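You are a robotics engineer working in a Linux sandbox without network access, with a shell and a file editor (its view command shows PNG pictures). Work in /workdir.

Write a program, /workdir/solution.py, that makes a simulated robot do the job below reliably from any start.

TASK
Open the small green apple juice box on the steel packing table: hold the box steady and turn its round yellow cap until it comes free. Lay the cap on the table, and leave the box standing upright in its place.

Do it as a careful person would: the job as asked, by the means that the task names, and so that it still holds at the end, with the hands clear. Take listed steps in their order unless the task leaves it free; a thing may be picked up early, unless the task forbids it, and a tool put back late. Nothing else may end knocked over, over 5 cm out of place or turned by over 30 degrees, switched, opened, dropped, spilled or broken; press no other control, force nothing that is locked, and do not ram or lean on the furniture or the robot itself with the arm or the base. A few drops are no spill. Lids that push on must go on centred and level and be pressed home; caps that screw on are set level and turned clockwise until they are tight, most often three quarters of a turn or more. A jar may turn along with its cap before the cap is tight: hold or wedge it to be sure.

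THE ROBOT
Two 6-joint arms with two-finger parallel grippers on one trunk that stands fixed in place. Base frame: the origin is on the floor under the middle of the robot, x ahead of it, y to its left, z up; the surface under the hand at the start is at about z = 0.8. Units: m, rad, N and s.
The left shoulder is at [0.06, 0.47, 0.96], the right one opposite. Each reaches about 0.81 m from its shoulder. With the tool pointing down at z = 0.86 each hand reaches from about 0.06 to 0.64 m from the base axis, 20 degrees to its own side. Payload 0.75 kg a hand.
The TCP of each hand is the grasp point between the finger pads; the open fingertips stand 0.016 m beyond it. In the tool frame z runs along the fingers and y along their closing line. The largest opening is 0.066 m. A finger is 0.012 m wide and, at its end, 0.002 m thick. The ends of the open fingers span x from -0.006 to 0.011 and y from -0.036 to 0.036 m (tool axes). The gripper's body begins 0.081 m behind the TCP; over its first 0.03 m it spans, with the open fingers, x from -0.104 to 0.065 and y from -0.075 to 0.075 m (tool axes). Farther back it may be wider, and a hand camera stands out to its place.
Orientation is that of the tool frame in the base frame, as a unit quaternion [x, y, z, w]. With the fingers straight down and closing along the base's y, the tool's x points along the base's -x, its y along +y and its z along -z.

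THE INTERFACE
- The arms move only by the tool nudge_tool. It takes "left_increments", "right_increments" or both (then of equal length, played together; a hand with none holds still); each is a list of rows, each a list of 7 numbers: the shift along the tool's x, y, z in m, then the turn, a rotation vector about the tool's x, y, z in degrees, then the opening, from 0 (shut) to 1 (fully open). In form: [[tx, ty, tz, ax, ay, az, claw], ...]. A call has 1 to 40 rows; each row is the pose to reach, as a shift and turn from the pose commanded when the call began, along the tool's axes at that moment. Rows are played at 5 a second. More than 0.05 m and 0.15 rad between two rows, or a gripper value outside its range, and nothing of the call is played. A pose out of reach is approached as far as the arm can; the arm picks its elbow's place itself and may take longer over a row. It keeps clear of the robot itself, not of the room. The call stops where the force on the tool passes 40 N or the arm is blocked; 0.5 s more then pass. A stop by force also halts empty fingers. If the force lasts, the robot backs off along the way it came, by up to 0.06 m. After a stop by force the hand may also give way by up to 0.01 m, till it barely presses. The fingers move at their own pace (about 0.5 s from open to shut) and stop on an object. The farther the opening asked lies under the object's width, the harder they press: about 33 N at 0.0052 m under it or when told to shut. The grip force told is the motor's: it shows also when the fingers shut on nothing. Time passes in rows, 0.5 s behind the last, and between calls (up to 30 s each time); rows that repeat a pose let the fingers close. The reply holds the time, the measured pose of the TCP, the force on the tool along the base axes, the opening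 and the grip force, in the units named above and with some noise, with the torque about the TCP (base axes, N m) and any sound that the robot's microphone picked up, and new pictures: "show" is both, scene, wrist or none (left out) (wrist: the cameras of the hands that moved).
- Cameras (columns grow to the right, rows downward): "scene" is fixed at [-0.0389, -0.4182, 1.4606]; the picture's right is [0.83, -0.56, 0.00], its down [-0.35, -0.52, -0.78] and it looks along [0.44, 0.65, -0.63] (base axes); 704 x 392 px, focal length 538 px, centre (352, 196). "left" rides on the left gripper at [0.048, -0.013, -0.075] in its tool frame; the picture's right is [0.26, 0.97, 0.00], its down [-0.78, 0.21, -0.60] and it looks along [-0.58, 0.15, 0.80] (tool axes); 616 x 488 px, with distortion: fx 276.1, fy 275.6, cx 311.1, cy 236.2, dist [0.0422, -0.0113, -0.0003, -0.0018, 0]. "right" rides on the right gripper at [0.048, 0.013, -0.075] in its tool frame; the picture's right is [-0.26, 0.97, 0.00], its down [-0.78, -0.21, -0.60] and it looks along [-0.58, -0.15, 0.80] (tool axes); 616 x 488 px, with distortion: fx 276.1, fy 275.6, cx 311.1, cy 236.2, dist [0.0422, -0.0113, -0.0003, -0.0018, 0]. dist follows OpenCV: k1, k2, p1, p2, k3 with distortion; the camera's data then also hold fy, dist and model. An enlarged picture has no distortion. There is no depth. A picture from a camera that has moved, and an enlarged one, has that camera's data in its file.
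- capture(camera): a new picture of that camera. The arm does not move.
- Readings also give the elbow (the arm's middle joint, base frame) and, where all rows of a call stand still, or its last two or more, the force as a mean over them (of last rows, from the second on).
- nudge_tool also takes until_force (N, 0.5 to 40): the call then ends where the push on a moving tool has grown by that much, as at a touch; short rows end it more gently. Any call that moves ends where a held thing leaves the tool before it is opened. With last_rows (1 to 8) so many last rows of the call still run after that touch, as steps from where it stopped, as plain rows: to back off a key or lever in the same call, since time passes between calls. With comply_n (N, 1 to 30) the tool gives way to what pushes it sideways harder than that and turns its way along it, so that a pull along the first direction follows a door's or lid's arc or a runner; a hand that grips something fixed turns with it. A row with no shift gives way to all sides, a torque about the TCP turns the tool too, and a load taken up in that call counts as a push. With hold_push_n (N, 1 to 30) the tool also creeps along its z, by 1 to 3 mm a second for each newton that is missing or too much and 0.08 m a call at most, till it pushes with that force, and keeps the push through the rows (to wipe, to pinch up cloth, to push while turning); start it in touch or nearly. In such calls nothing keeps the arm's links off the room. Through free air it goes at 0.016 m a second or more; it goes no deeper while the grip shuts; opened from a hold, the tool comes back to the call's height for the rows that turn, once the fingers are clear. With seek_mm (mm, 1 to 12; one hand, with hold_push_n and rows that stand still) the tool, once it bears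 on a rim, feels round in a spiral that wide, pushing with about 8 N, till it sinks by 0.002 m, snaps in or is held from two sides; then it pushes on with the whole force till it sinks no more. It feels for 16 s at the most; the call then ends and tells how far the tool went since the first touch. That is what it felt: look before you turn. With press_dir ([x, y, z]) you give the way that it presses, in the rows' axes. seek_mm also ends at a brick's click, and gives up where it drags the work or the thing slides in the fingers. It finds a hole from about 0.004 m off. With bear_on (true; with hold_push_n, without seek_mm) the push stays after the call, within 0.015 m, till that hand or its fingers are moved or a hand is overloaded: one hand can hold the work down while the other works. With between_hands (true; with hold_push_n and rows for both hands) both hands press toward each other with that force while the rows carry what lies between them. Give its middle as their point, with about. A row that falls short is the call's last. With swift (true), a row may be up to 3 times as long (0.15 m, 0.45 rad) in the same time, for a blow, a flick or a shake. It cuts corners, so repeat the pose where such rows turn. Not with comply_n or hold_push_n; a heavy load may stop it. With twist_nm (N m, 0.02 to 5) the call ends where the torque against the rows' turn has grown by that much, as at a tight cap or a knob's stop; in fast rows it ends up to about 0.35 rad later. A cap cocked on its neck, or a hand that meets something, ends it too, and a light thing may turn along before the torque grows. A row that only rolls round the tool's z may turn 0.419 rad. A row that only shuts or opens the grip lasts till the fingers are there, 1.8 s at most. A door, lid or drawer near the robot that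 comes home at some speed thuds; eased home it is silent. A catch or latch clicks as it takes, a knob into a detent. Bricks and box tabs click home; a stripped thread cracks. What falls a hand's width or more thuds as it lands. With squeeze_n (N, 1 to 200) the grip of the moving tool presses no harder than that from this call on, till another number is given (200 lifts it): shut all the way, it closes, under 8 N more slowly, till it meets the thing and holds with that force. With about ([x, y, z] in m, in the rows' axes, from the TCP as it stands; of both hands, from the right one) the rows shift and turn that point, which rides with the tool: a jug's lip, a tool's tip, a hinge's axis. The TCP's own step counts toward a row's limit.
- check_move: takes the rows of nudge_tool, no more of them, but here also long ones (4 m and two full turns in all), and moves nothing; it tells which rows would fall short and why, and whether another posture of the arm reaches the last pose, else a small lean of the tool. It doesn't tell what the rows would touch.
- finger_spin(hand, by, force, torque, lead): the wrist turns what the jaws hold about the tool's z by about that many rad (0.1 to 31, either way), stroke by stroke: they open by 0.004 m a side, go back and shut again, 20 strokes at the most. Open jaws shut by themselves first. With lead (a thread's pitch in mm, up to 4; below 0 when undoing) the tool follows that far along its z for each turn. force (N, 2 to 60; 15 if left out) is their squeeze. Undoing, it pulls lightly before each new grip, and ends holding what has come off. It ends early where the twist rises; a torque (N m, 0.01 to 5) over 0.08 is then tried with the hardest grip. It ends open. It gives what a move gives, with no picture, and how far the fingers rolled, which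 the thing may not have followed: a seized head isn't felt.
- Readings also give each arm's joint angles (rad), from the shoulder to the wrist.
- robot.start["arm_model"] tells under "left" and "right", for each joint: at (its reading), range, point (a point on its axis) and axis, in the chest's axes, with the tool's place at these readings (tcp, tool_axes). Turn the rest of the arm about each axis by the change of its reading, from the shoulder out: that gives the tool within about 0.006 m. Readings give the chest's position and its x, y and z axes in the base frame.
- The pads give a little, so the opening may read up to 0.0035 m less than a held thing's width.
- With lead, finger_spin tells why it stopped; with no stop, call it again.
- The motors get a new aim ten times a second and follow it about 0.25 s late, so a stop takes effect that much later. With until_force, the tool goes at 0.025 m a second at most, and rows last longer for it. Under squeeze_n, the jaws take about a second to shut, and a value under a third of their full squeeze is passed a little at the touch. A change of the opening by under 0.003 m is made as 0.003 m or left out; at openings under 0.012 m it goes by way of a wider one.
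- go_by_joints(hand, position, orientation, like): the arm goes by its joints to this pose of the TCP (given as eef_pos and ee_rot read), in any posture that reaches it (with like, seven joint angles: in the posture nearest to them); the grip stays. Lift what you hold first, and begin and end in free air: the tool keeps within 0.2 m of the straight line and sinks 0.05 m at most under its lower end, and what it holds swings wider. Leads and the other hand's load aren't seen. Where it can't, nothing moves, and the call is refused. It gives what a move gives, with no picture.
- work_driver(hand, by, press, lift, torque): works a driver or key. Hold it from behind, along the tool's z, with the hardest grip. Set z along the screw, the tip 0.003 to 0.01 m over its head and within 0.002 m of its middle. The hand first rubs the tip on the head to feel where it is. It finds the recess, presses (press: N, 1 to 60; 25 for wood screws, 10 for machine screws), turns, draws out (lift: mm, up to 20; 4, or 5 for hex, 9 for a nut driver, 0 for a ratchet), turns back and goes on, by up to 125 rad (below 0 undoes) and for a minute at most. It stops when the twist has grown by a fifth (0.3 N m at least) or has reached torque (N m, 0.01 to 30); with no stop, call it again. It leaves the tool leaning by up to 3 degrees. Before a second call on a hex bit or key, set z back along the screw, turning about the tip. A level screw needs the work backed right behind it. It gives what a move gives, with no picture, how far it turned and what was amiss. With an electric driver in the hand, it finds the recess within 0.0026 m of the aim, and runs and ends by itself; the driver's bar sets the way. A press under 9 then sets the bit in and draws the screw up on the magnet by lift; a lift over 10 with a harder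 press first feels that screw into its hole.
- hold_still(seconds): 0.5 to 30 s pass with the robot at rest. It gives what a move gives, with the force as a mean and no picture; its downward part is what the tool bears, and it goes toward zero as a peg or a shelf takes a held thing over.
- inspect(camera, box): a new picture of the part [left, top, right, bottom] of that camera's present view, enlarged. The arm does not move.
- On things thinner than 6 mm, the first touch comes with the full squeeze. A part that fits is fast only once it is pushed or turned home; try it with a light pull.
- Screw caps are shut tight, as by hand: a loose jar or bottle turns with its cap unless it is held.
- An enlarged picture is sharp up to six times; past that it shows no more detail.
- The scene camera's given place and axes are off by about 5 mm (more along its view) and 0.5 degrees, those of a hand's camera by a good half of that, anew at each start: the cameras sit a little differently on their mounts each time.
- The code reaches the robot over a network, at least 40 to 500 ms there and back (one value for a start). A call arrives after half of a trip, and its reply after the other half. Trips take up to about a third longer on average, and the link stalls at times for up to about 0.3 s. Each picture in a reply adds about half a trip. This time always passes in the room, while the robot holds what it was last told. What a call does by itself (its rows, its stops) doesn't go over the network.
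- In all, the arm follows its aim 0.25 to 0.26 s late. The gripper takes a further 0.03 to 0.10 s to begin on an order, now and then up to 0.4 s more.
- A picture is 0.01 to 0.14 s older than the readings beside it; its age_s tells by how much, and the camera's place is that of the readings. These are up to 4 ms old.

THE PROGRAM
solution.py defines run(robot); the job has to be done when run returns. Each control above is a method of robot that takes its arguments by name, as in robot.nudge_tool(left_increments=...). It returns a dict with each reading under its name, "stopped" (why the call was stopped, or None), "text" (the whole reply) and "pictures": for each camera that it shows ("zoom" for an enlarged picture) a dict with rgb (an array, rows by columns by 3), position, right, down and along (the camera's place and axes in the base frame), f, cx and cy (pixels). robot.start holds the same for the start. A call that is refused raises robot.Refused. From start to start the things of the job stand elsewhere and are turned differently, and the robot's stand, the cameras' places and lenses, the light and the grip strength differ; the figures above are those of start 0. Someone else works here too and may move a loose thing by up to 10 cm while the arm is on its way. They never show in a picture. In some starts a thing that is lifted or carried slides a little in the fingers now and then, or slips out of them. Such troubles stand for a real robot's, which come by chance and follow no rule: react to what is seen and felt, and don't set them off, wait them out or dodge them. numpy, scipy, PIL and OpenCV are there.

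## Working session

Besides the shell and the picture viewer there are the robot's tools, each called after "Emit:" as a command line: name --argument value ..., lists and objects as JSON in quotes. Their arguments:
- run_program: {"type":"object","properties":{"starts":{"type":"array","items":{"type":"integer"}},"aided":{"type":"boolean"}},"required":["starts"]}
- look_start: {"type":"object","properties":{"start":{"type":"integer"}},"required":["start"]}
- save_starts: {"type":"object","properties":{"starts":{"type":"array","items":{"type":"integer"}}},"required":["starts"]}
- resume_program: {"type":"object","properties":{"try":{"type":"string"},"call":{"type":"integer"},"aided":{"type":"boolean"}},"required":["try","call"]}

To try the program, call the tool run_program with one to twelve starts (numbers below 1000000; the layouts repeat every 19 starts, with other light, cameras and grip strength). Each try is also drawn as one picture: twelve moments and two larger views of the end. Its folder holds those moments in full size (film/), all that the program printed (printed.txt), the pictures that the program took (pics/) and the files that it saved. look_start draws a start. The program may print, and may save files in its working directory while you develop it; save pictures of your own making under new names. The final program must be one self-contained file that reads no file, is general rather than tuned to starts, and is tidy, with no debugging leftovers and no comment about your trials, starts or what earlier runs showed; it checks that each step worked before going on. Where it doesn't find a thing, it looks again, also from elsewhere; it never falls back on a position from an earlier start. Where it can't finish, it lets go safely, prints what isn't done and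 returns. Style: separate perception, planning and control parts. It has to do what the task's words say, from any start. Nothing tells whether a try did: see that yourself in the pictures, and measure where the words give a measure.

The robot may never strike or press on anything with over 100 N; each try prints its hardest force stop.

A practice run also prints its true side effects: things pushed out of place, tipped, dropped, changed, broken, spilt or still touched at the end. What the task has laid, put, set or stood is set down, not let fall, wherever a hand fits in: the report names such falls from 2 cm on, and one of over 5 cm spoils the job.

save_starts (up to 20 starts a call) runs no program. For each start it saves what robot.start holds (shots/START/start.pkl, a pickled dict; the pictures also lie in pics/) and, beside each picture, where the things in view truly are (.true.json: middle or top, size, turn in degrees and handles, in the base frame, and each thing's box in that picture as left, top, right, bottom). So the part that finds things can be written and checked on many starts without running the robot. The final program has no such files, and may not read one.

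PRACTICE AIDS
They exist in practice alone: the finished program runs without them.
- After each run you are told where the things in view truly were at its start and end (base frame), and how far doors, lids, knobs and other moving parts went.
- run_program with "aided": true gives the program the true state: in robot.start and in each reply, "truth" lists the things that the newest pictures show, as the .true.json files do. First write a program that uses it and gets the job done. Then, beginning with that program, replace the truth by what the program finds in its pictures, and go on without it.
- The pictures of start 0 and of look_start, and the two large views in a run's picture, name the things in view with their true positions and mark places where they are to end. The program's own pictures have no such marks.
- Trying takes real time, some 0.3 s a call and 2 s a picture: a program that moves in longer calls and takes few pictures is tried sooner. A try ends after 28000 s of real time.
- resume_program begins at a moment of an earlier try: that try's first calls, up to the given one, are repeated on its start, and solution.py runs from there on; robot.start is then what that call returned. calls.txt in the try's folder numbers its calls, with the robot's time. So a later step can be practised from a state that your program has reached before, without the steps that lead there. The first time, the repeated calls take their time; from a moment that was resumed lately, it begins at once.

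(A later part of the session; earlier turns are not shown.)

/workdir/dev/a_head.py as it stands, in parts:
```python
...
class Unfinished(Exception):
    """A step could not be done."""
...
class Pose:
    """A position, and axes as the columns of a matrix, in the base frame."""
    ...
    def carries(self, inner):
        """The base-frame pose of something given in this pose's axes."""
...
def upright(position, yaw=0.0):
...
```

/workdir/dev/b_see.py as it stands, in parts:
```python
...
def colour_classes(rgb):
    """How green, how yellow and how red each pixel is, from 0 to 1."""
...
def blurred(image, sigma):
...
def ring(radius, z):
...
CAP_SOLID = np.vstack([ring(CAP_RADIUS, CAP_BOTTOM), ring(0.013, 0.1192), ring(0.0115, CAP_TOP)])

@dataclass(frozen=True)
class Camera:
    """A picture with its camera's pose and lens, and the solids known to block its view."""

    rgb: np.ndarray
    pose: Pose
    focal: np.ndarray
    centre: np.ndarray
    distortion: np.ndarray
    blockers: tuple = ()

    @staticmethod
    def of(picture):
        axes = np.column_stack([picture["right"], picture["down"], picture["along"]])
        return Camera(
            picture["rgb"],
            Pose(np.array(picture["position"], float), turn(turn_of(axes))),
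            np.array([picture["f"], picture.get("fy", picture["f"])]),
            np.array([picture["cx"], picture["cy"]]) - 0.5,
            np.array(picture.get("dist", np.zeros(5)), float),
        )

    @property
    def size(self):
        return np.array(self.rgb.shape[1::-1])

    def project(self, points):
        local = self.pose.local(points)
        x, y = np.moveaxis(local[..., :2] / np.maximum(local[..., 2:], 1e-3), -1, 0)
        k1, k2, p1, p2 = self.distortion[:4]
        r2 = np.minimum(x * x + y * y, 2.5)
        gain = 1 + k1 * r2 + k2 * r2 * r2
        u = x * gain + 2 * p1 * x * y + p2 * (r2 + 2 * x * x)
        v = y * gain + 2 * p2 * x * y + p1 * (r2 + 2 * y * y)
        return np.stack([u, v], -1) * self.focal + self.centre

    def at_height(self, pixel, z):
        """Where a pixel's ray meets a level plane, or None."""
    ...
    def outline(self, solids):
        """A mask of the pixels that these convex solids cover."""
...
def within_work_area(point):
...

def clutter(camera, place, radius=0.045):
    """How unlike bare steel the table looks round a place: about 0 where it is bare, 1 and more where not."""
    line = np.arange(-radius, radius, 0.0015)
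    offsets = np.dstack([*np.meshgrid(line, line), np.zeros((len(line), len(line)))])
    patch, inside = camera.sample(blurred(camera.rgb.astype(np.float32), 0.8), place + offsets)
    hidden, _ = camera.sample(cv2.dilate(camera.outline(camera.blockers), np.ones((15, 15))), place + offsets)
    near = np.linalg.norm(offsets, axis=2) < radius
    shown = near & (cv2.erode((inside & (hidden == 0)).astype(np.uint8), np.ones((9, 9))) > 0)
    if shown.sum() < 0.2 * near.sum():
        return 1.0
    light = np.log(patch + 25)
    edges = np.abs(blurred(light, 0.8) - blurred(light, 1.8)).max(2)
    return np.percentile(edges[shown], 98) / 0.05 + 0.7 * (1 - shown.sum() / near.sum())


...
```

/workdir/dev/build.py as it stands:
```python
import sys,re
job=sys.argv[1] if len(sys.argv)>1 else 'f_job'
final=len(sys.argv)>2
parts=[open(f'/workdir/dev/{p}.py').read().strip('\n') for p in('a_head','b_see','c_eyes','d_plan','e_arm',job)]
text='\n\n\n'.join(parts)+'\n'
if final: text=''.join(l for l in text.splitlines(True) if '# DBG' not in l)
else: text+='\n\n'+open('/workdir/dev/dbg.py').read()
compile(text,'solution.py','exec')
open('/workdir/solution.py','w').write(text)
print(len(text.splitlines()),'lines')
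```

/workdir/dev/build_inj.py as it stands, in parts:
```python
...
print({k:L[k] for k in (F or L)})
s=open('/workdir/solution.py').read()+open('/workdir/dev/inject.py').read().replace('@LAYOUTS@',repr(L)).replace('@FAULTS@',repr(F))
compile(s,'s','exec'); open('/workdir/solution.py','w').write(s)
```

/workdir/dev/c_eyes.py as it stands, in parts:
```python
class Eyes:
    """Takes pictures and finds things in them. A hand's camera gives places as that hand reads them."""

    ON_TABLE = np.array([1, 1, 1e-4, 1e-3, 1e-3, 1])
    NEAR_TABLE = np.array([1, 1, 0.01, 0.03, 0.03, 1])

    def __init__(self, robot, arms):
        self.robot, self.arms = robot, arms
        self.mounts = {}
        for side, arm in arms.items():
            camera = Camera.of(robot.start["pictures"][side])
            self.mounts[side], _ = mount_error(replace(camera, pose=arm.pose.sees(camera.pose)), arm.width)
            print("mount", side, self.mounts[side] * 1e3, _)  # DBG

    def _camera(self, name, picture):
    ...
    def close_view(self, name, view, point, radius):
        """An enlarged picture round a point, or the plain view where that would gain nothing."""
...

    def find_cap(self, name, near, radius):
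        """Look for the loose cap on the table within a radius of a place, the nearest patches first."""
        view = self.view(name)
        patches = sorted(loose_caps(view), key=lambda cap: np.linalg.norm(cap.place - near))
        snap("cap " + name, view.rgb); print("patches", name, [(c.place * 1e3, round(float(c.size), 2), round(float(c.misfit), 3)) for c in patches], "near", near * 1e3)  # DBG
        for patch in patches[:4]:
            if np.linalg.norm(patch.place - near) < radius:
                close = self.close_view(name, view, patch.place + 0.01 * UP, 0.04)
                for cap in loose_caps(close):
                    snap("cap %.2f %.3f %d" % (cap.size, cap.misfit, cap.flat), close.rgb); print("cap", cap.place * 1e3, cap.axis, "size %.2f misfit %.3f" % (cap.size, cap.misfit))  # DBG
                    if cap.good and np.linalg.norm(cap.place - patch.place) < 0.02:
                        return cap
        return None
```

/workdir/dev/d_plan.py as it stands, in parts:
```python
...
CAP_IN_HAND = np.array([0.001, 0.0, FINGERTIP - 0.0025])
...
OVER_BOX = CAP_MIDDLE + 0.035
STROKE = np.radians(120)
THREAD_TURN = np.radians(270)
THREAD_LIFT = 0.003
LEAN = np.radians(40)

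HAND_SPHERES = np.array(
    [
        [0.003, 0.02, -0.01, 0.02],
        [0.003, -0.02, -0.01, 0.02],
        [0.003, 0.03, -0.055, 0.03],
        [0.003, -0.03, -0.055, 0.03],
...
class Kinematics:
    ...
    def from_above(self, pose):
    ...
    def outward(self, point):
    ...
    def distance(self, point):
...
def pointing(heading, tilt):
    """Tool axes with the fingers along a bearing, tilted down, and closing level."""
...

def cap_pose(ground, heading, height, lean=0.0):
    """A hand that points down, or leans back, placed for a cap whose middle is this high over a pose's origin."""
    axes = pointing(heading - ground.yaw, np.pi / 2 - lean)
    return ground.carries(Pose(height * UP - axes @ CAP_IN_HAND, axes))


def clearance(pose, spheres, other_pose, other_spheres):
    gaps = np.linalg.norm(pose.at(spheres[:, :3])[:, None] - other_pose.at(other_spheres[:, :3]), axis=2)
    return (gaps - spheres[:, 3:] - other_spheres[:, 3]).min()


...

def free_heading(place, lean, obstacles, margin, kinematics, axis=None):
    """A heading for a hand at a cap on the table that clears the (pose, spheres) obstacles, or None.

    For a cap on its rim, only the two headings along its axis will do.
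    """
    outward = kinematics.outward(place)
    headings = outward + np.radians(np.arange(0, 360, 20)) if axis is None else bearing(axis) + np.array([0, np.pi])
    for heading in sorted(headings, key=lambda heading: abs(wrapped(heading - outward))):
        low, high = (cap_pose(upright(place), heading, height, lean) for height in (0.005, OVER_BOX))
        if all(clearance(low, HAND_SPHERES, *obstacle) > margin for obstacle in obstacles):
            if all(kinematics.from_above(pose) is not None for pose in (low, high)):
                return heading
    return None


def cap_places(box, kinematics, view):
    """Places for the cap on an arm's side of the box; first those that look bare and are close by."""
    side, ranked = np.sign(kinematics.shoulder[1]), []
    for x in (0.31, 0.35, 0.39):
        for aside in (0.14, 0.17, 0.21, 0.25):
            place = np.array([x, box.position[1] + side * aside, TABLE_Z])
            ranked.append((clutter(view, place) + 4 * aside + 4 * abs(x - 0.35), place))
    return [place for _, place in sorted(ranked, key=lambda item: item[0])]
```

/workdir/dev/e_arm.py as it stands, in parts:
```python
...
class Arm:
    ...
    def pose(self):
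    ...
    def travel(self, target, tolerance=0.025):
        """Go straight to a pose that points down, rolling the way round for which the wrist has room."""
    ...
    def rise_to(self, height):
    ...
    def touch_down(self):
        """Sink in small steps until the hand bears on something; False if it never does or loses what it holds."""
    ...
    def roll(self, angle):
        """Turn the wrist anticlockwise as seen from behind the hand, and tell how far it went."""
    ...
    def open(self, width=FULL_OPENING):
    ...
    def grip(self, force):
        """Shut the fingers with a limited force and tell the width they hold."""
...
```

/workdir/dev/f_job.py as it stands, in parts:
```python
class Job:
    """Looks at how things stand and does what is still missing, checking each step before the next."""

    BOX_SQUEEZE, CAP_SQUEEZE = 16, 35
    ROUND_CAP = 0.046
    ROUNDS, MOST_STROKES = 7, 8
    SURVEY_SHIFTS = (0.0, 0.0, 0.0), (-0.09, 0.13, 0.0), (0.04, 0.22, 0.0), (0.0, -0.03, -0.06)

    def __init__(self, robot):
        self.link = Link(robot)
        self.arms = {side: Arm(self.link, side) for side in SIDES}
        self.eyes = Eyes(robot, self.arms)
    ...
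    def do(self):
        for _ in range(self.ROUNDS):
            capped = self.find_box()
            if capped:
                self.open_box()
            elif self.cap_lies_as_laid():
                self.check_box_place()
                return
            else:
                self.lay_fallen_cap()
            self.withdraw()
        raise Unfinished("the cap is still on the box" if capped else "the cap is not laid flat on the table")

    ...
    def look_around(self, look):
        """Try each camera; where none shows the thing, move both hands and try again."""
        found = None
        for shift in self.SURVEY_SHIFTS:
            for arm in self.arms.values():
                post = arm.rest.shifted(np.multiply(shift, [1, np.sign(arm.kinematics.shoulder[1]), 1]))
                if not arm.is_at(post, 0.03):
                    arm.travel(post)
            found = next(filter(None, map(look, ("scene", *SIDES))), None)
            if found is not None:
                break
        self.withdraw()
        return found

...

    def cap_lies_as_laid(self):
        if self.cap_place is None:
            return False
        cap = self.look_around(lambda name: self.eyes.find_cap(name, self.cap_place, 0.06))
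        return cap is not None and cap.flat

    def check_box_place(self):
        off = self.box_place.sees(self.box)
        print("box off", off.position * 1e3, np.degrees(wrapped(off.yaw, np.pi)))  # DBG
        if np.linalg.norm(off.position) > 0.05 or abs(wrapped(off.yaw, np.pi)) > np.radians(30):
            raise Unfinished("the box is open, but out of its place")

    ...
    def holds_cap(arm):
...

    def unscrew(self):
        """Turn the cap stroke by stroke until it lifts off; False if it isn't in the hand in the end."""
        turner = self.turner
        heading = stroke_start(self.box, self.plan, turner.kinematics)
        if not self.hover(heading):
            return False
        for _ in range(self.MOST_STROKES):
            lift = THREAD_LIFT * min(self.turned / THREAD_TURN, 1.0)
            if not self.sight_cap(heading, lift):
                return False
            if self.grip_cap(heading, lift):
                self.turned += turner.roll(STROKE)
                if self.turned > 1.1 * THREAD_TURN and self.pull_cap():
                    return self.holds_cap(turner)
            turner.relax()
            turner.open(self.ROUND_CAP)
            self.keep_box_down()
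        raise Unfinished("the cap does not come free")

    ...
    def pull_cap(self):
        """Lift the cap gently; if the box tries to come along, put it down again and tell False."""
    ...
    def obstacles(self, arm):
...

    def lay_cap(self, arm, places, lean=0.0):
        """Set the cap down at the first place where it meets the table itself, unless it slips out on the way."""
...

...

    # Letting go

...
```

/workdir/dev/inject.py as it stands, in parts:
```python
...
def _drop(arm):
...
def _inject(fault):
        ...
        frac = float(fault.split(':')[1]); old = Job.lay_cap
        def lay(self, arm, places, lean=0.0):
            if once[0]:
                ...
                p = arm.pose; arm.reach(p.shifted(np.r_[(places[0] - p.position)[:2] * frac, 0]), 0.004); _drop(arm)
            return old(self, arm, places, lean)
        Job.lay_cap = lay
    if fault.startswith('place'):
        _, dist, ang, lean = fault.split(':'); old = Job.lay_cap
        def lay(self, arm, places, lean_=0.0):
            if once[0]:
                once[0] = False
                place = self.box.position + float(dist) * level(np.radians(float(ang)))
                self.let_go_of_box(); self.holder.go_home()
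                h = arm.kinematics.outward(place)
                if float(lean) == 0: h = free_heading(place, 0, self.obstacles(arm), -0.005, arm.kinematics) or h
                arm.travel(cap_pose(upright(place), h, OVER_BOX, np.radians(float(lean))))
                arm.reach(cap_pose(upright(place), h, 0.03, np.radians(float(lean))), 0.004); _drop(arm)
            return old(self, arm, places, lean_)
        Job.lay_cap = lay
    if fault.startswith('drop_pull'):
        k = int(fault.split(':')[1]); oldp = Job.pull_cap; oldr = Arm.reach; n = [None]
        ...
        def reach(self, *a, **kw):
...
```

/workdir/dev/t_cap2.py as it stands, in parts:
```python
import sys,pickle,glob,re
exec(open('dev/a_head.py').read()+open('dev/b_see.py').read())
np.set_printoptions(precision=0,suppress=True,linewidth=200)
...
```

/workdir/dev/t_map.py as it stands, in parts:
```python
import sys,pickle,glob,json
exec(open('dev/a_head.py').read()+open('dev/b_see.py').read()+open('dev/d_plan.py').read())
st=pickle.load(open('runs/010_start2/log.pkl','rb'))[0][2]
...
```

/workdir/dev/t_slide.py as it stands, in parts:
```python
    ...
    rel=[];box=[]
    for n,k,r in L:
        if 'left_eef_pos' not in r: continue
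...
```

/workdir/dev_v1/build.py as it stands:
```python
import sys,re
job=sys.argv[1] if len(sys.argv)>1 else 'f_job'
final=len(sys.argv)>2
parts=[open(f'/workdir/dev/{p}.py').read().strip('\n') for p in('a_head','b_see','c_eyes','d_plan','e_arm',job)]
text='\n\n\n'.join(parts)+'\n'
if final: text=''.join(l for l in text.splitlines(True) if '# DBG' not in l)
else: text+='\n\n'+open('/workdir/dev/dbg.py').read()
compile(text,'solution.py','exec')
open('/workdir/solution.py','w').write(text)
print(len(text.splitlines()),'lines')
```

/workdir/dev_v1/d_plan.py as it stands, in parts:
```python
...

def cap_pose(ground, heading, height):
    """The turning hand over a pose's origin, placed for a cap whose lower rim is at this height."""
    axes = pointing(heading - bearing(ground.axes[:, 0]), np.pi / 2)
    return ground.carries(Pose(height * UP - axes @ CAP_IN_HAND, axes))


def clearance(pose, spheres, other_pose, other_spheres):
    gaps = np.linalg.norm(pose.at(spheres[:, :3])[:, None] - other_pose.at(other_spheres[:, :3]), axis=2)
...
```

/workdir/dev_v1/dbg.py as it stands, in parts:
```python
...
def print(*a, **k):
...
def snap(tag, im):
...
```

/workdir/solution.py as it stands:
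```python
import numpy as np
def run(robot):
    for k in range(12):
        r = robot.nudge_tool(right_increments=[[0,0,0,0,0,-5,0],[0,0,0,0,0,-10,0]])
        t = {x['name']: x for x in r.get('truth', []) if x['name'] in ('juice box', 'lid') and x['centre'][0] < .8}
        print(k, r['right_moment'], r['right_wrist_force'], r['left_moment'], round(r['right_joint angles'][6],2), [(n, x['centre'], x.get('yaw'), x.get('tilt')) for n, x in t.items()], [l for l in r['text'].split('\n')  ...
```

```bash
cd /workdir; sed -i 's/    for n,k,r in L:/    for *_,r in L:/' dev/t_slide.py; timeout 550 python3 dev/t_slide.py
```

```text
007_start0 1 range [0. 0. 0. 0.] maxstep 
008_start0 12 range [7.2 8.1 1.7 2. ] maxstep [6.8 7.  1.2 2. ]
008_start1 13 range [5.4 2.5 0.9 7. ] maxstep [5.2 2.4 0.8 4. ]
008_start2 2 range [0.3 0.3 0.4 1. ] maxstep [0.3 0.3 0.4 1. ]
008_start6 12 range [3.1 1.9 2.  3. ] maxstep [1.2 1.  0.7 2. ]
009_start11 19 range [2.5 1.9 1.  2. ] maxstep [1.7 1.4 0.8 1. ]
009_start7 21 range [1.2 1.  1.  3. ] maxstep [1.1 0.6 1.  1. ]
009_start9 11 range [2.9 3.1 1.  1. ] maxstep [2.3 2.2 0.8 1. ]
010_start11 13 range [4.9 7.6 1.  1. ] maxstep [4.9 3.3 0.6 1. ]
010_start14 13 range [ 7.4 11.9  1.2  2. ] maxstep [7.  6.8 1.2 1. ]
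010_start15 13 range [3.1 6.8 1.4 6. ] maxstep [2.4 3.4 1.  5. ]
010_start16 11 range [5.6 7.6 3.1 3. ] maxstep [5.3 3.2 2.  2. ]
010_start17 14 range [1.5 1.6 1.9 2. ] maxstep [0.8 1.  0.8 1. ]
010_start18 13 range [ 5.6 10.   1.5  0. ] maxstep [5.6 6.  1.  0. ]
010_start2 11 range [2.5 2.  3.3 2. ] maxstep [1.2 1.1 3.3 2. ]
010_start3 11 range [8.3 3.2 1.3 1. ] maxstep [7.9 3.  1.  1. ]
010_start4 12 range [2.1 3.4 0.9 0. ] maxstep [1.3 3.4 0.6 0. ]
010_start5 11 range [3.4 2.7 0.8 2. ] maxstep [3.  1.5 0.6 1. ]
010_start7 12 range [2.9 5.  1.  5. ] maxstep [2.6 2.7 0.9 5. ]
010_start8 11 range [2.1 1.7 1.1 2. ] maxstep [1.9 1.7 0.8 2. ]
012_start0 14 range [4.3 9.1 1.7 3. ] maxstep [4.3 4.8 1.1 3. ]
012_start1 12 range [3.7 3.9 1.6 8. ] maxstep [3.2 2.6 0.6 8. ]
012_start102 13 range [3.1 5.4 1.  3. ] maxstep [2.7 3.7 0.6 1. ]
012_start17 13 range [1.3 1.  1.8 2. ] maxstep [0.9 0.8 0.7 1. ]
013_start0 3 range [0.3 0.2 1.  0. ] maxstep [0.3 0.2 0.9 0. ]
013_start1 15 range [ 6.6  4.5  1.5 11. ] maxstep [ 6.3  2.   0.9 10. ]
013_start13 13 range [3.7 3.5 0.8 2. ] maxstep [1.9 2.5 0.6 1. ]
013_start14 12 range [4.4 9.4 1.5 3. ] maxstep [3.9 9.4 1.2 2. ]
013_start18 13 range [ 4.7 10.6  1.6  2. ] maxstep [4.4 5.9 1.5 1. ]
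013_start5 12 range [1.5 4.3 0.9 3. ] maxstep [1.4 2.9 0.9 3. ]
013_start9 14 range [2.  3.6 1.2 2. ] maxstep [1.7 2.  0.6 1. ]
014_start0 14 range [3.8 8.8 1.6 4. ] maxstep [3.1 5.8 1.2 3. ]
014_start1 12 range [3.7 3.9 1.  4. ] maxstep [2.8 3.9 0.8 3. ]
014_start13 13 range [4.1 3.8 3.9 1. ] maxstep [3.3 2.7 2.6 1. ]
014_start14 12 range [4.4 8.3 1.  2. ] maxstep [3.9 8.  0.9 1. ]
014_start18 13 range [ 4.7 10.6  1.4  3. ] maxstep [4.4 5.3 1.1 3. ]
014_start9 14 range [2.4 3.4 1.  1. ] maxstep [2.2 1.8 0.7 1. ]
```

```bash
cd /workdir; python3 - <<'EOF'
import re
def sub(f,a,b):
    s=open(f).read(); assert s.count(a)==1,(f,a,s.count(a)); open(f,'w').write(s.replace(a,b))
def between(f,a,b,new):
    s=open(f).read(); i=s.index(a); j=s.index(b,i); open(f,'w').write(s[:i]+new+s[j:])

between('dev/b_see.py','@dataclass(frozen=True)\nclass LooseCap','def clutter(','''@dataclass(frozen=True)
class LooseCap:
    """A cap lying on the table; size and misfit compare the seen outline with the drawn one."""

    place: np.ndarray
    size: float
    misfit: float

    @property
    def good(self):
        return 0.82 < self.size < 1.18 and self.misfit < 0.035


def fit_cap(camera, outline):
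    """Compare an outline's widths in all directions with a cap's; None if it isn't over the table."""
    directions = ring(1, 0)[:, :2]
    extents = outline @ directions.T
    middle = camera.at_height(2 * extents.max(0) @ directions / len(directions), TABLE_Z + CAP_TOP - CAP_MIDDLE)
    if middle is None or not within_work_area(middle):
        return None
    drawn = camera.project(middle + CAP_SOLID - CAP_MIDDLE * UP) @ directions.T
    ratios = (np.ptp(extents, axis=0) + 1) / np.ptp(drawn, axis=0)
    return LooseCap(np.r_[middle[:2], TABLE_Z], ratios.mean(), ratios.std() / ratios.mean())


def loose_caps(camera, purity):
    """A cap fitted to each patch of at least so pure a yellow that is roughly of a cap's size."""
    yellow = colour_classes(blurred(camera.rgb, 0.7))[..., 1] > purity
    mask = cv2.morphologyEx(yellow.astype(np.uint8), cv2.MORPH_OPEN, np.ones((3, 3)))
    outlines = cv2.findContours(mask, cv2.RETR_EXTERNAL, cv2.CHAIN_APPROX_SIMPLE)[0]
    caps = [fit_cap(camera, outline[:, 0]) for outline in outlines if cv2.contourArea(outline) > 30]
    return [cap for cap in caps if cap is not None and 0.6 < cap.size < 1.4]


''')
s=open('dev/c_eyes.py').read(); i=s.index('    def find_cap(')
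s=s[:i]+'''    def find_cap(self, name, near, radius):
        """Where the cap lies flat on the table within a radius of a place, or None."""
        view = self.view(name)
        patches = [cap.place for cap in loose_caps(view, self.PALE) if np.linalg.norm(cap.place - near) < radius]
        snap("cap " + name, view.rgb); print("patches", name, [p * 1e3 for p in patches], "near", near * 1e3)  # DBG
        for patch in sorted(patches, key=lambda patch: np.linalg.norm(patch - near))[:4]:
            close = self.close_view(name, view, patch, 0.045)
            for cap in loose_caps(close, self.PURE) + loose_caps(close, self.PALE):
                snap("cap %.2f %.3f" % (cap.size, cap.misfit), close.rgb); print("cap", cap.place * 1e3, "size %.2f misfit %.3f" % (cap.size, cap.misfit))  # DBG
                if cap.good and np.linalg.norm(cap.place - patch) < 0.02:
                    return cap.place
        return None
'''
open('dev/c_eyes.py','w').write(s)
sub('dev/c_eyes.py','''    NEAR_TABLE = np.array([1, 1, 0.01, 0.03, 0.03, 1])
''','''    NEAR_TABLE = np.array([1, 1, 0.01, 0.03, 0.03, 1])
    PURE, PALE = 0.7, 0.35  # Pure yellow leaves out the cap's reflection in the steel; pale takes in glare.
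''')
sub('dev/d_plan.py','LEAN = np.radians(40)\n','')
between('dev/d_plan.py','def cap_pose(','def clearance(','''def cap_pose(ground, heading, height):
    """A hand that points down, placed for a cap whose middle is this high over a pose's origin."""
    axes = pointing(heading - ground.yaw, np.pi / 2)
    return ground.carries(Pose(height * UP - axes @ CAP_IN_HAND, axes))


''')
between('dev/d_plan.py','def free_heading(','def cap_places(','''def free_heading(place, obstacles, margin, kinematics):
    """A heading for a hand at a cap on the table that clears the (pose, spheres) obstacles, or None."""
    for aside in sorted(np.radians(np.arange(-165, 166, 15)), key=abs):
        heading = kinematics.outward(place) + aside
        low, high = (cap_pose(upright(place), heading, height) for height in (0.005, OVER_BOX))
        if all(clearance(low, HAND_SPHERES, *obstacle) > margin for obstacle in obstacles):
            if all(kinematics.from_above(pose) is not None for pose in (low, high)):
                return heading
    return None


''')
f='dev/f_job.py'
sub(f,'BOX_SQUEEZE, CAP_SQUEEZE = 16, 35','BOX_SQUEEZE, CAP_SQUEEZE = 20, 35')
sub(f,'''            found = next(filter(None, map(look, ("scene", *SIDES))), None)
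''','''            found = next((seen for seen in map(look, ("scene", *SIDES)) if seen is not None), None)
''')
between(f,'    def cap_lies_as_laid(','    def check_box_place','''    def find_cap(self, near, radius):
        return self.look_around(lambda name: self.eyes.find_cap(name, near, radius))

''')
sub(f,'elif self.cap_lies_as_laid():','elif self.cap_place is not None and self.find_cap(self.cap_place, 0.06) is not None:')
sub(f,'''        for _ in range(self.MOST_STROKES):
''','''        for stroke in range(self.MOST_STROKES):
''')
sub(f,'''                self.turned += turner.roll(STROKE)
                if self.turned > 1.1 * THREAD_TURN and self.pull_cap():
''','''                if stroke > 0 or not self.thread_is_undone:
                    self.turned += turner.roll(STROKE)
                if self.thread_is_undone and self.pull_cap():
''')
sub(f,'''    def unscrew(self):
''','''    @property
    def thread_is_undone(self):
        return self.turned > 1.1 * THREAD_TURN

    def unscrew(self):
''')
between(f,'    def lay_cap(','    # Letting go','''    def lay_cap(self, arm, places):
        """Set the cap down at the first place where it meets the table itself, unless it slips out on the way."""
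        for place in places:
            heading = free_heading(place, self.obstacles(arm), 0.03, arm.kinematics)
            if heading is None:
                continue
            high, low = (cap_pose(upright(place), heading, height) for height in (OVER_BOX, 0.028))
            steps = lambda: arm.rise_to(high.position[2]), lambda: arm.travel(high), lambda: arm.reach(low, 0.008)
            down = all(step() and self.holds_cap(arm) for step in (*steps, arm.touch_down))
            if not self.holds_cap(arm):
                return
            cap = arm.pose.at(CAP_IN_HAND)
            print("laid at", cap * 1e3, down)  # DBG
            if down and cap[2] < TABLE_Z + 0.017:
                arm.open(self.ROUND_CAP)
                self.cap_place = np.r_[cap[:2], TABLE_Z]
                return
        raise Unfinished("no free place was found for the cap")

    def lay_fallen_cap(self):
        """Take up a cap that has slipped out, and set it down properly."""
        self.cap_place = None
        place = self.find_cap(self.box.position, np.inf)
        if place is None:
            raise Unfinished("the cap is off the box, but is not seen lying on the table")
        for arm in sorted(self.arms.values(), key=lambda arm: arm.kinematics.distance(place)):
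            heading = free_heading(place, self.obstacles(arm), 0.005, arm.kinematics)
            if heading is not None:
                places = cap_places(self.box, arm.kinematics, self.eyes.view(arm.side))
                if self.pick_up(arm, place, heading):
                    self.lay_cap(arm, places)
                return
        raise Unfinished("the cap slipped out, and lies on the table where no hand fits in to lay it anew")

    def pick_up(self, arm, place, heading):
        for height, radius in ((OVER_BOX, 0.05), (0.08, 0.025), (0.04, 0.015)):
            if not arm.travel(cap_pose(upright(place), heading, height), 0.008):
                return False
            place = self.eyes.find_cap(arm.side, place, radius)
            if place is None:
                return False
        arm.open(self.ROUND_CAP)
        if not arm.reach(cap_pose(upright(place), heading, 0.016), 0.002) or not arm.touch_down():
            return False
        arm.grip(self.CAP_SQUEEZE)
        return self.holds_cap(arm)

''')
f='dev/inject.py'
s=open(f).read()
s=s.replace('def lay(self, arm, places, lean=0.0)','def lay(self, arm, places)').replace('old(self, arm, places, lean)','old(self, arm, places)')
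i=s.index("    if fault.startswith('place')"); j=s.index("    if fault.startswith('drop_pull')")
s=s[:i]+'''    if fault.startswith('place'):
        _, x, y = fault.split(':'); old = Job.lay_cap
        def lay(self, arm, places):
            if once[0]:
                once[0] = False
                place = self.box.position + [float(x), float(y), 0]
                h = arm.kinematics.outward(place)
                arm.travel(cap_pose(upright(place), h, OVER_BOX), 0.005); _drop(arm)
            return old(self, arm, places)
        Job.lay_cap = lay
'''+s[j:]
open(f,'w').write(s)
EOF
python3 dev/build_inj.py 0=drop_carry:0.75 1=drop_pull:3 9=drop_carry:1.0 13=place:-0.07:-0.06 5=drop_carry:0.6 4=drop_pull:2 14=place:-0.1:0.0
```

```text
1321 lines
{0: [0.319, -0.011, -63.0], 1: [0.339, -0.035, -162.0], 9: [0.371, -0.053, 110.0], 13: [0.338, -0.115, -137.0], 5: [0.398, 0.092, -99.0], 4: [0.35, 0.116, -170.0], 14: [0.37, -0.074, -5.0]}
```

Emit:
run_program --starts '[0,1,9,13,5,4,14]' --aided true

```text
start 0: the program ran to its end; ended at 123 s after 114 calls; force stops 0; side effects: none; picture: runs/016_start0/film.png
truly, at the start (base frame, m): juice box middle [0.319, -0.011, 0.859], turned -63.0 degrees; lid middle [0.319, -0.011, 0.916], turned -63.0 degrees; void slip middle [0.51, -0.17, 0.8], its own corners [[0.468, -0.11, 0.8], [0.477, -0.235, 0.8], [0.552, -0.23, 0.8], [0.543, -0.105, 0.8]], 100% lying open; tare key middle [0.517, 0.17, 0.841], slid to -0.0 (shut 0.0, open 0.002); rubber stamp middle [0.51, 0.07, 0.839], turned -90.0 degrees; marker pen middle [0.472, 0.25, 0.809], turned -90.0 degrees; label roll middle [0.58, -0.15, 0.838], turned -90.0 degrees; packing slip middle [0.52, -0.03, 0.8], turned -90.0 degrees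; print key middle [0.677, -0.045, 0.89], slid to -0.0 (shut 0.0, open 0.002); nut bag middle [0.6, -0.33, 0.815]
truly, at the end (base frame, m): juice box middle [0.323, -0.014, 0.859], turned -62.0 degrees; lid middle [0.35, -0.171, 0.805], turned 3.0 degrees; tare key middle [0.517, 0.17, 0.841], slid to -0.0 (shut 0.0, open 0.002); void slip middle [0.51, -0.17, 0.8], its own corners [[0.468, -0.11, 0.8], [0.477, -0.235, 0.8], [0.552, -0.23, 0.8], [0.543, -0.105, 0.8]], 100% lying open; rubber stamp middle [0.51, 0.07, 0.839], turned -90.0 degrees; marker pen middle [0.472, 0.25, 0.809], turned -90.0 degrees; label roll middle [0.58, -0.15, 0.838], turned -90.0 degrees; packing slip middle [0.52, -0.03, 0.8], turned -90.0 degrees; print key middle [0.677, -0.045, 0.89], slid to -0.0 (shut 0.0, open 0.002); nut bag middle [0.6, -0.33, 0.815]
truly, parts that move: tare key slides from 0 (shut) to 2 (open) mm: -0 at the start, -0 to -0 on the way, -0 at the end; print key slides from 0 (shut) to 2 (open) mm: -0 at the start, -0 to -0 on the way, -0 at the end; printer lid turns from 0 (shut) to 100 (open) degrees: -0 at the start, -0 to -0 on the way, -0 at the end
Note: fault drop_carry:0.75
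Note: INJECTED drop at [ 346.  -116.9  962.3] 0.0
Done: the box stands open in its place and its cap lies on the table.

start 1: the program ran to its end; ended at 84 s after 70 calls; force stops 0; side effects: none; picture: runs/016_start1/film.png
truly, at the start (base frame, m): juice box middle [0.339, -0.035, 0.859], turned -162.0 degrees; lid middle [0.339, -0.035, 0.916], turned -162.0 degrees; rubber stamp middle [0.56, 0.07, 0.839], turned -90.0 degrees; tare key middle [0.567, 0.17, 0.841], slid to -0.0 (shut 0.0, open 0.002); marker pen middle [0.522, 0.25, 0.809], turned -90.0 degrees; void slip middle [0.56, -0.17, 0.8], its own corners [[0.518, -0.11, 0.8], [0.527, -0.235, 0.8], [0.602, -0.23, 0.8], [0.593, -0.105, 0.8]], 100% lying open; packing slip middle [0.57, -0.03, 0.8], turned -90.0 degrees; label roll middle [0.63, -0.15, 0.838], turned -90.0 degrees
truly, at the end (base frame, m): juice box middle [0.34, -0.038, 0.859], turned -162.0 degrees; lid middle [0.329, 0.011, 0.805], turned -126.0 degrees; void slip middle [0.56, -0.17, 0.8], its own corners [[0.518, -0.11, 0.8], [0.527, -0.235, 0.8], [0.602, -0.23, 0.8], [0.593, -0.105, 0.8]], 100% lying open; packing slip middle [0.57, -0.03, 0.8], turned -90.0 degrees; label roll middle [0.63, -0.15, 0.838], turned -90.0 degrees
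truly, parts that move: tare key slides from 0 (shut) to 2 (open) mm: -0 at the start, -0 to -0 on the way, -0 at the end; print key slides from 0 (shut) to 2 (open) mm: -0 at the start, -0 to -0 on the way, -0 at the end
Note: fault drop_pull:3
Note: INJECTED drop at [341.  -38.9 968. ] 0.0
Not done: the cap slipped out, and lies on the table where no hand fits in to lay it anew.

start 9: the program ran to its end; ended at 123 s after 116 calls; force stops 0; side effects: none; picture: runs/016_start9/film.png
truly, at the start (base frame, m): juice box middle [0.371, -0.053, 0.859], turned 110.0 degrees; lid middle [0.371, -0.053, 0.916], turned 110.0 degrees; rubber stamp middle [0.51, 0.17, 0.839], turned -90.0 degrees; packing slip middle [0.52, 0.07, 0.8], turned -90.0 degrees; void slip middle [0.51, -0.07, 0.8], its own corners [[0.468, -0.01, 0.8], [0.477, -0.135, 0.8], [0.552, -0.13, 0.8], [0.543, -0.005, 0.8]], 100% lying open; tare key middle [0.517, 0.27, 0.841], slid to -0.0 (shut 0.0, open 0.002); label roll middle [0.58, -0.05, 0.838], turned -90.0 degrees; print key middle [0.677, 0.055, 0.89], slid to -0.0 (shut 0.0, open 0.002); marker pen middle [0.472, 0.35, 0.809], turned -90.0 degrees; label printer middle [0.727, 0.09, 0.844], turned -90.0 degrees; printer lid middle [0.763, 0.09, 0.903], turned to -0.0 degrees (shut 0.0, open 100.0); ink pad middle [0.715, -0.085, 0.808], turned -90.0 degrees; nut bag middle [0.6, -0.23, 0.815]; label roll middle [0.762, 0.09, 0.847], turned -90.0 degrees; parcel scale middle [0.638, 0.35, 0.826], turned -90.0 degrees
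truly, at the end (base frame, m): juice box middle [0.375, -0.056, 0.859], turned 107.0 degrees; rubber stamp middle [0.51, 0.17, 0.839], turned -90.0 degrees; packing slip middle [0.52, 0.07, 0.8], turned -90.0 degrees; void slip middle [0.51, -0.07, 0.8], its own corners [[0.468, -0.01, 0.8], [0.477, -0.135, 0.8], [0.552, -0.13, 0.8], [0.543, -0.005, 0.8]], 100% lying open; tare key middle [0.517, 0.27, 0.841], slid to -0.0 (shut 0.0, open 0.002); label roll middle [0.58, -0.05, 0.838], turned -90.0 degrees; lid middle [0.349, -0.27, 0.805], turned 97.0 degrees; marker pen middle [0.472, 0.35, 0.809], turned -90.0 degrees; label printer middle [0.727, 0.09, 0.844], turned -90.0 degrees; printer lid middle [0.763, 0.09, 0.903], turned to -0.0 degrees (shut 0.0, open 100.0); ink pad middle [0.715, -0.085, 0.808], turned -90.0 degrees; nut bag middle [0.6, -0.23, 0.815]; parcel scale middle [0.638, 0.35, 0.826], turned -90.0 degrees
truly, parts that move: tare key slides from 0 (shut) to 2 (open) mm: -0 at the start, -0 to -0 on the way, -0 at the end; print key slides from 0 (shut) to 2 (open) mm: -0 at the start, -0 to -0 on the way, -0 at the end; printer lid turns from 0 (shut) to 100 (open) degrees: -0 at the start, -0 to -0 on the way, -0 at the end; tape gun roller turns from 0 (shut) to 360 (open) degrees: 0 at the start, 0 to 0 on the way, 0 at the end; tape gun roll turns from 0 (shut) to 360 (open) degrees: -0 at the start, -0 to -0 on the way, -0 at the end; sealer arm turns from -22 (shut) to 1 (open) degrees: -22 at the start, -22 to -22 on the way, -22 at the end
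Note: fault drop_carry:1.0
Note: INJECTED drop at [ 350.4 -199.2  965.4] 0.0
Done: the box stands open in its place and its cap lies on the table.

start 13: the program ran to its end; ended at 143 s after 117 calls; force stops 0; side effects: none; picture: runs/016_start13/film.png
truly, at the start (base frame, m): juice box middle [0.338, -0.115, 0.859], turned -137.0 degrees; lid middle [0.338, -0.115, 0.916], turned -137.0 degrees; rubber stamp middle [0.51, 0.07, 0.839], turned -90.0 degrees; tare key middle [0.517, 0.17, 0.841], slid to -0.0 (shut 0.0, open 0.002); packing slip middle [0.52, -0.03, 0.8], turned -90.0 degrees; marker pen middle [0.472, 0.25, 0.809], turned -90.0 degrees; void slip middle [0.51, -0.17, 0.8], its own corners [[0.468, -0.11, 0.8], [0.477, -0.235, 0.8], [0.552, -0.23, 0.8], [0.543, -0.105, 0.8]], 100% lying open; label roll middle [0.58, -0.15, 0.838], turned -90.0 degrees; print key middle [0.677, -0.045, 0.89], slid to -0.0 (shut 0.0, open 0.002); parcel scale middle [0.638, 0.25, 0.826], turned -90.0 degrees; label printer middle [0.727, -0.01, 0.844], turned -90.0 degrees; printer lid middle [0.763, -0.01, 0.903], turned to -0.0 degrees (shut 0.0, open 100.0)
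truly, at the end (base frame, m): juice box middle [0.34, -0.117, 0.859], turned -138.0 degrees; rubber stamp middle [0.51, 0.07, 0.839], turned -90.0 degrees; tare key middle [0.517, 0.17, 0.841], slid to -0.0 (shut 0.0, open 0.002); packing slip middle [0.52, -0.03, 0.8], turned -90.0 degrees; marker pen middle [0.472, 0.25, 0.809], turned -90.0 degrees; void slip middle [0.51, -0.17, 0.8], its own corners [[0.468, -0.11, 0.8], [0.477, -0.235, 0.8], [0.552, -0.23, 0.8], [0.543, -0.105, 0.8]], 100% lying open; lid middle [0.352, -0.258, 0.805], turned 16.0 degrees; label roll middle [0.58, -0.15, 0.838], turned -90.0 degrees; print key middle [0.677, -0.045, 0.89], slid to -0.0 (shut 0.0, open 0.002); parcel scale middle [0.638, 0.25, 0.826], turned -90.0 degrees; label printer middle [0.727, -0.01, 0.844], turned -90.0 degrees; printer lid middle [0.763, -0.01, 0.903], turned to -0.0 degrees (shut 0.0, open 100.0); label roll middle [0.762, -0.01, 0.847], turned -90.0 degrees
truly, parts that move: tare key slides from 0 (shut) to 2 (open) mm: -0 at the start, -0 to -0 on the way, -0 at the end; print key slides from 0 (shut) to 2 (open) mm: -0 at the start, -0 to -0 on the way, -0 at the end; printer lid turns from 0 (shut) to 100 (open) degrees: -0 at the start, -0 to -0 on the way, -0 at the end; tape gun roll turns from 0 (shut) to 360 (open) degrees: -0 at the start, -0 to -0 on the way, -0 at the end
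Note: fault place:-0.07:-0.06
Note: INJECTED drop at [ 281.4 -173.7  967.8] 0.0
Done: the box stands open in its place and its cap lies on the table.

start 5: the program ran to its end; ended at 150 s after 114 calls; force stops 0; side effects: none; picture: runs/016_start5/film.png
truly, at the start (base frame, m): juice box middle [0.398, 0.092, 0.859], turned -99.0 degrees; lid middle [0.398, 0.092, 0.916], turned -99.0 degrees; void slip middle [0.51, -0.12, 0.8], its own corners [[0.468, -0.06, 0.8], [0.477, -0.185, 0.8], [0.552, -0.18, 0.8], [0.543, -0.055, 0.8]], 100% lying open; label roll middle [0.58, -0.1, 0.838], turned -90.0 degrees; packing slip middle [0.52, 0.02, 0.8], turned -90.0 degrees; rubber stamp middle [0.51, 0.12, 0.839], turned -90.0 degrees; tare key middle [0.517, 0.22, 0.841], slid to -0.0 (shut 0.0, open 0.002); marker pen middle [0.472, 0.3, 0.809], turned -90.0 degrees; print key middle [0.677, 0.005, 0.89], slid to -0.0 (shut 0.0, open 0.002); nut bag middle [0.6, -0.28, 0.815]; ink pad middle [0.715, -0.135, 0.808], turned -90.0 degrees; label printer middle [0.727, 0.04, 0.844], turned -90.0 degrees
truly, at the end (base frame, m): juice box middle [0.401, 0.095, 0.859], turned -97.0 degrees; void slip middle [0.51, -0.12, 0.8], its own corners [[0.468, -0.06, 0.8], [0.477, -0.185, 0.8], [0.552, -0.18, 0.8], [0.543, -0.055, 0.8]], 100% lying open; label roll middle [0.58, -0.1, 0.838], turned -90.0 degrees; packing slip middle [0.52, 0.02, 0.8], turned -90.0 degrees; lid middle [0.352, 0.262, 0.805], turned -17.0 degrees; rubber stamp middle [0.51, 0.12, 0.839], turned -90.0 degrees; tare key middle [0.517, 0.22, 0.841], slid to -0.0 (shut 0.0, open 0.002); print key middle [0.677, 0.005, 0.89], slid to -0.0 (shut 0.0, open 0.002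); marker pen middle [0.472, 0.3, 0.809], turned -90.0 degrees; nut bag middle [0.6, -0.28, 0.815]; ink pad middle [0.715, -0.135, 0.808], turned -90.0 degrees; label printer middle [0.727, 0.04, 0.844], turned -90.0 degrees
truly, parts that move: tare key slides from 0 (shut) to 2 (open) mm: -0 at the start, -0 to -0 on the way, -0 at the end; print key slides from 0 (shut) to 2 (open) mm: -0 at the start, -0 to -0 on the way, -0 at the end; printer lid turns from 0 (shut) to 100 (open) degrees: -0 at the start, -0 to -0 on the way, -0 at the end; long parcel carton right flap turns from 90 (shut) to -10 (open) degrees: 0 at the start, 0 to 0 on the way, 0 at the end
Note: fault drop_carry:0.6
Note: INJECTED drop at [374.9 180.  964. ] 0.0
Done: the box stands open in its place and its cap lies on the table.

start 4: the program ran to its end; ended at 170 s after 126 calls; force stops 0; side effects: none; picture: runs/016_start4/film.png
truly, at the start (base frame, m): juice box middle [0.35, 0.116, 0.859], turned -170.0 degrees; lid middle [0.35, 0.116, 0.916], turned -170.0 degrees; packing slip middle [0.52, 0.02, 0.8], turned -90.0 degrees; marker pen middle [0.472, 0.3, 0.809], turned -90.0 degrees; void slip middle [0.51, -0.12, 0.8], its own corners [[0.468, -0.06, 0.8], [0.477, -0.185, 0.8], [0.552, -0.18, 0.8], [0.543, -0.055, 0.8]], 100% lying open; tare key middle [0.517, 0.22, 0.841], slid to -0.0 (shut 0.0, open 0.002); rubber stamp middle [0.51, 0.12, 0.839], turned -90.0 degrees; label roll middle [0.58, -0.1, 0.838], turned -90.0 degrees; print key middle [0.677, 0.005, 0.89], slid to -0.0 (shut 0.0, open 0.002); parcel scale middle [0.638, 0.3, 0.826], turned -90.0 degrees; nut bag middle [0.6, -0.28, 0.815]; label printer middle [0.727, 0.04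, 0.844], turned -90.0 degrees; ink pad middle [0.715, -0.135, 0.808], turned -90.0 degrees; printer lid middle [0.763, 0.04, 0.903], turned to -0.0 degrees (shut 0.0, open 100.0); label roll middle [0.762, 0.04, 0.847], turned -90.0 degrees
truly, at the end (base frame, m): juice box middle [0.348, 0.123, 0.859], turned -171.0 degrees; lid middle [0.35, 0.269, 0.805], turned -69.0 degrees; packing slip middle [0.52, 0.02, 0.8], turned -90.0 degrees; void slip middle [0.51, -0.12, 0.8], its own corners [[0.468, -0.06, 0.8], [0.477, -0.185, 0.8], [0.552, -0.18, 0.8], [0.543, -0.055, 0.8]], 100% lying open; rubber stamp middle [0.51, 0.12, 0.839], turned -90.0 degrees; marker pen middle [0.472, 0.3, 0.809], turned -90.0 degrees; tare key middle [0.517, 0.22, 0.841], slid to -0.0 (shut 0.0, open 0.002); label roll middle [0.58, -0.1, 0.838], turned -90.0 degrees; print key middle [0.677, 0.005, 0.89], slid to -0.0 (shut 0.0, open 0.002); parcel scale middle [0.638, 0.3, 0.826], turned -90.0 degrees; nut bag middle [0.6, -0.28, 0.815]; label printer middle [0.727, 0.04, 0.844], turned -90.0 degrees; ink pad middle [0.715, -0.135, 0.808], turned -90.0 degrees; printer lid middle [0.763, 0.04, 0.903], turned to -0.0 degrees (shut 0.0, open 100.0); label roll middle [0.762, 0.04, 0.847], turned -90.0 degrees
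truly, parts that move: tare key slides from 0 (shut) to 2 (open) mm: -0 at the start, -0 to -0 on the way, -0 at the end; print key slides from 0 (shut) to 2 (open) mm: -0 at the start, -0 to -0 on the way, -0 at the end; printer lid turns from 0 (shut) to 100 (open) degrees: -0 at the start, -0 to -0 on the way, -0 at the end; long parcel carton right flap turns from 90 (shut) to -10 (open) degrees: 0 at the start, 0 to 0 on the way, 0 at the end
Note: fault drop_pull:2
Note: INJECTED drop at [347.1 119.  955.2] 0.0
Done: the box stands open in its place and its cap lies on the table.

start 14: the program ran to its end; ended at 119 s after 115 calls; force stops 0; side effects: none; picture: runs/016_start14/film.png
truly, at the start (base frame, m): juice box middle [0.37, -0.074, 0.859], turned -5.0 degrees; lid middle [0.37, -0.074, 0.916], turned -5.0 degrees; rubber stamp middle [0.51, 0.07, 0.839], turned -90.0 degrees; tare key middle [0.517, 0.17, 0.841], slid to -0.0 (shut 0.0, open 0.002); packing slip middle [0.52, -0.03, 0.8], turned -90.0 degrees; marker pen middle [0.472, 0.25, 0.809], turned -90.0 degrees; void slip middle [0.51, -0.17, 0.8], its own corners [[0.468, -0.11, 0.8], [0.477, -0.235, 0.8], [0.552, -0.23, 0.8], [0.543, -0.105, 0.8]], 100% lying open; label roll middle [0.58, -0.15, 0.838], turned -90.0 degrees; print key middle [0.677, -0.045, 0.89], slid to -0.0 (shut 0.0, open 0.002); nut bag middle [0.6, -0.33, 0.815]
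truly, at the end (base frame, m): juice box middle [0.373, -0.077, 0.859], turned -6.0 degrees; lid middle [0.35, -0.227, 0.805], turned -113.0 degrees; rubber stamp middle [0.51, 0.07, 0.839], turned -90.0 degrees; tare key middle [0.517, 0.17, 0.841], slid to -0.0 (shut 0.0, open 0.002); packing slip middle [0.52, -0.03, 0.8], turned -90.0 degrees; marker pen middle [0.472, 0.25, 0.809], turned -90.0 degrees; void slip middle [0.51, -0.17, 0.8], its own corners [[0.468, -0.11, 0.8], [0.477, -0.235, 0.8], [0.552, -0.23, 0.8], [0.543, -0.105, 0.8]], 100% lying open; label roll middle [0.58, -0.15, 0.838], turned -90.0 degrees; print key middle [0.677, -0.045, 0.89], slid to -0.0 (shut 0.0, open 0.002)
truly, parts that move: tare key slides from 0 (shut) to 2 (open) mm: -0 at the start, -0 to -0 on the way, -0 at the end; print key slides from 0 (shut) to 2 (open) mm: -0 at the start, -0 to -0 on the way, -0 at the end; printer lid turns from 0 (shut) to 100 (open) degrees: -0 at the start, -0 to -0 on the way, -0 at the end; tape gun roller turns from 0 (shut) to 360 (open) degrees: 0 at the start, 0 to 0 on the way, 0 at the end
Note: fault place:-0.1:0.0
Note: INJECTED drop at [278.5 -89.3 962.1] 0.0
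Done: the box stands open in its place and its cap lies on the table.
```

```bash
cd /workdir; python3 dev/build.py
```

```text
1321 lines
```

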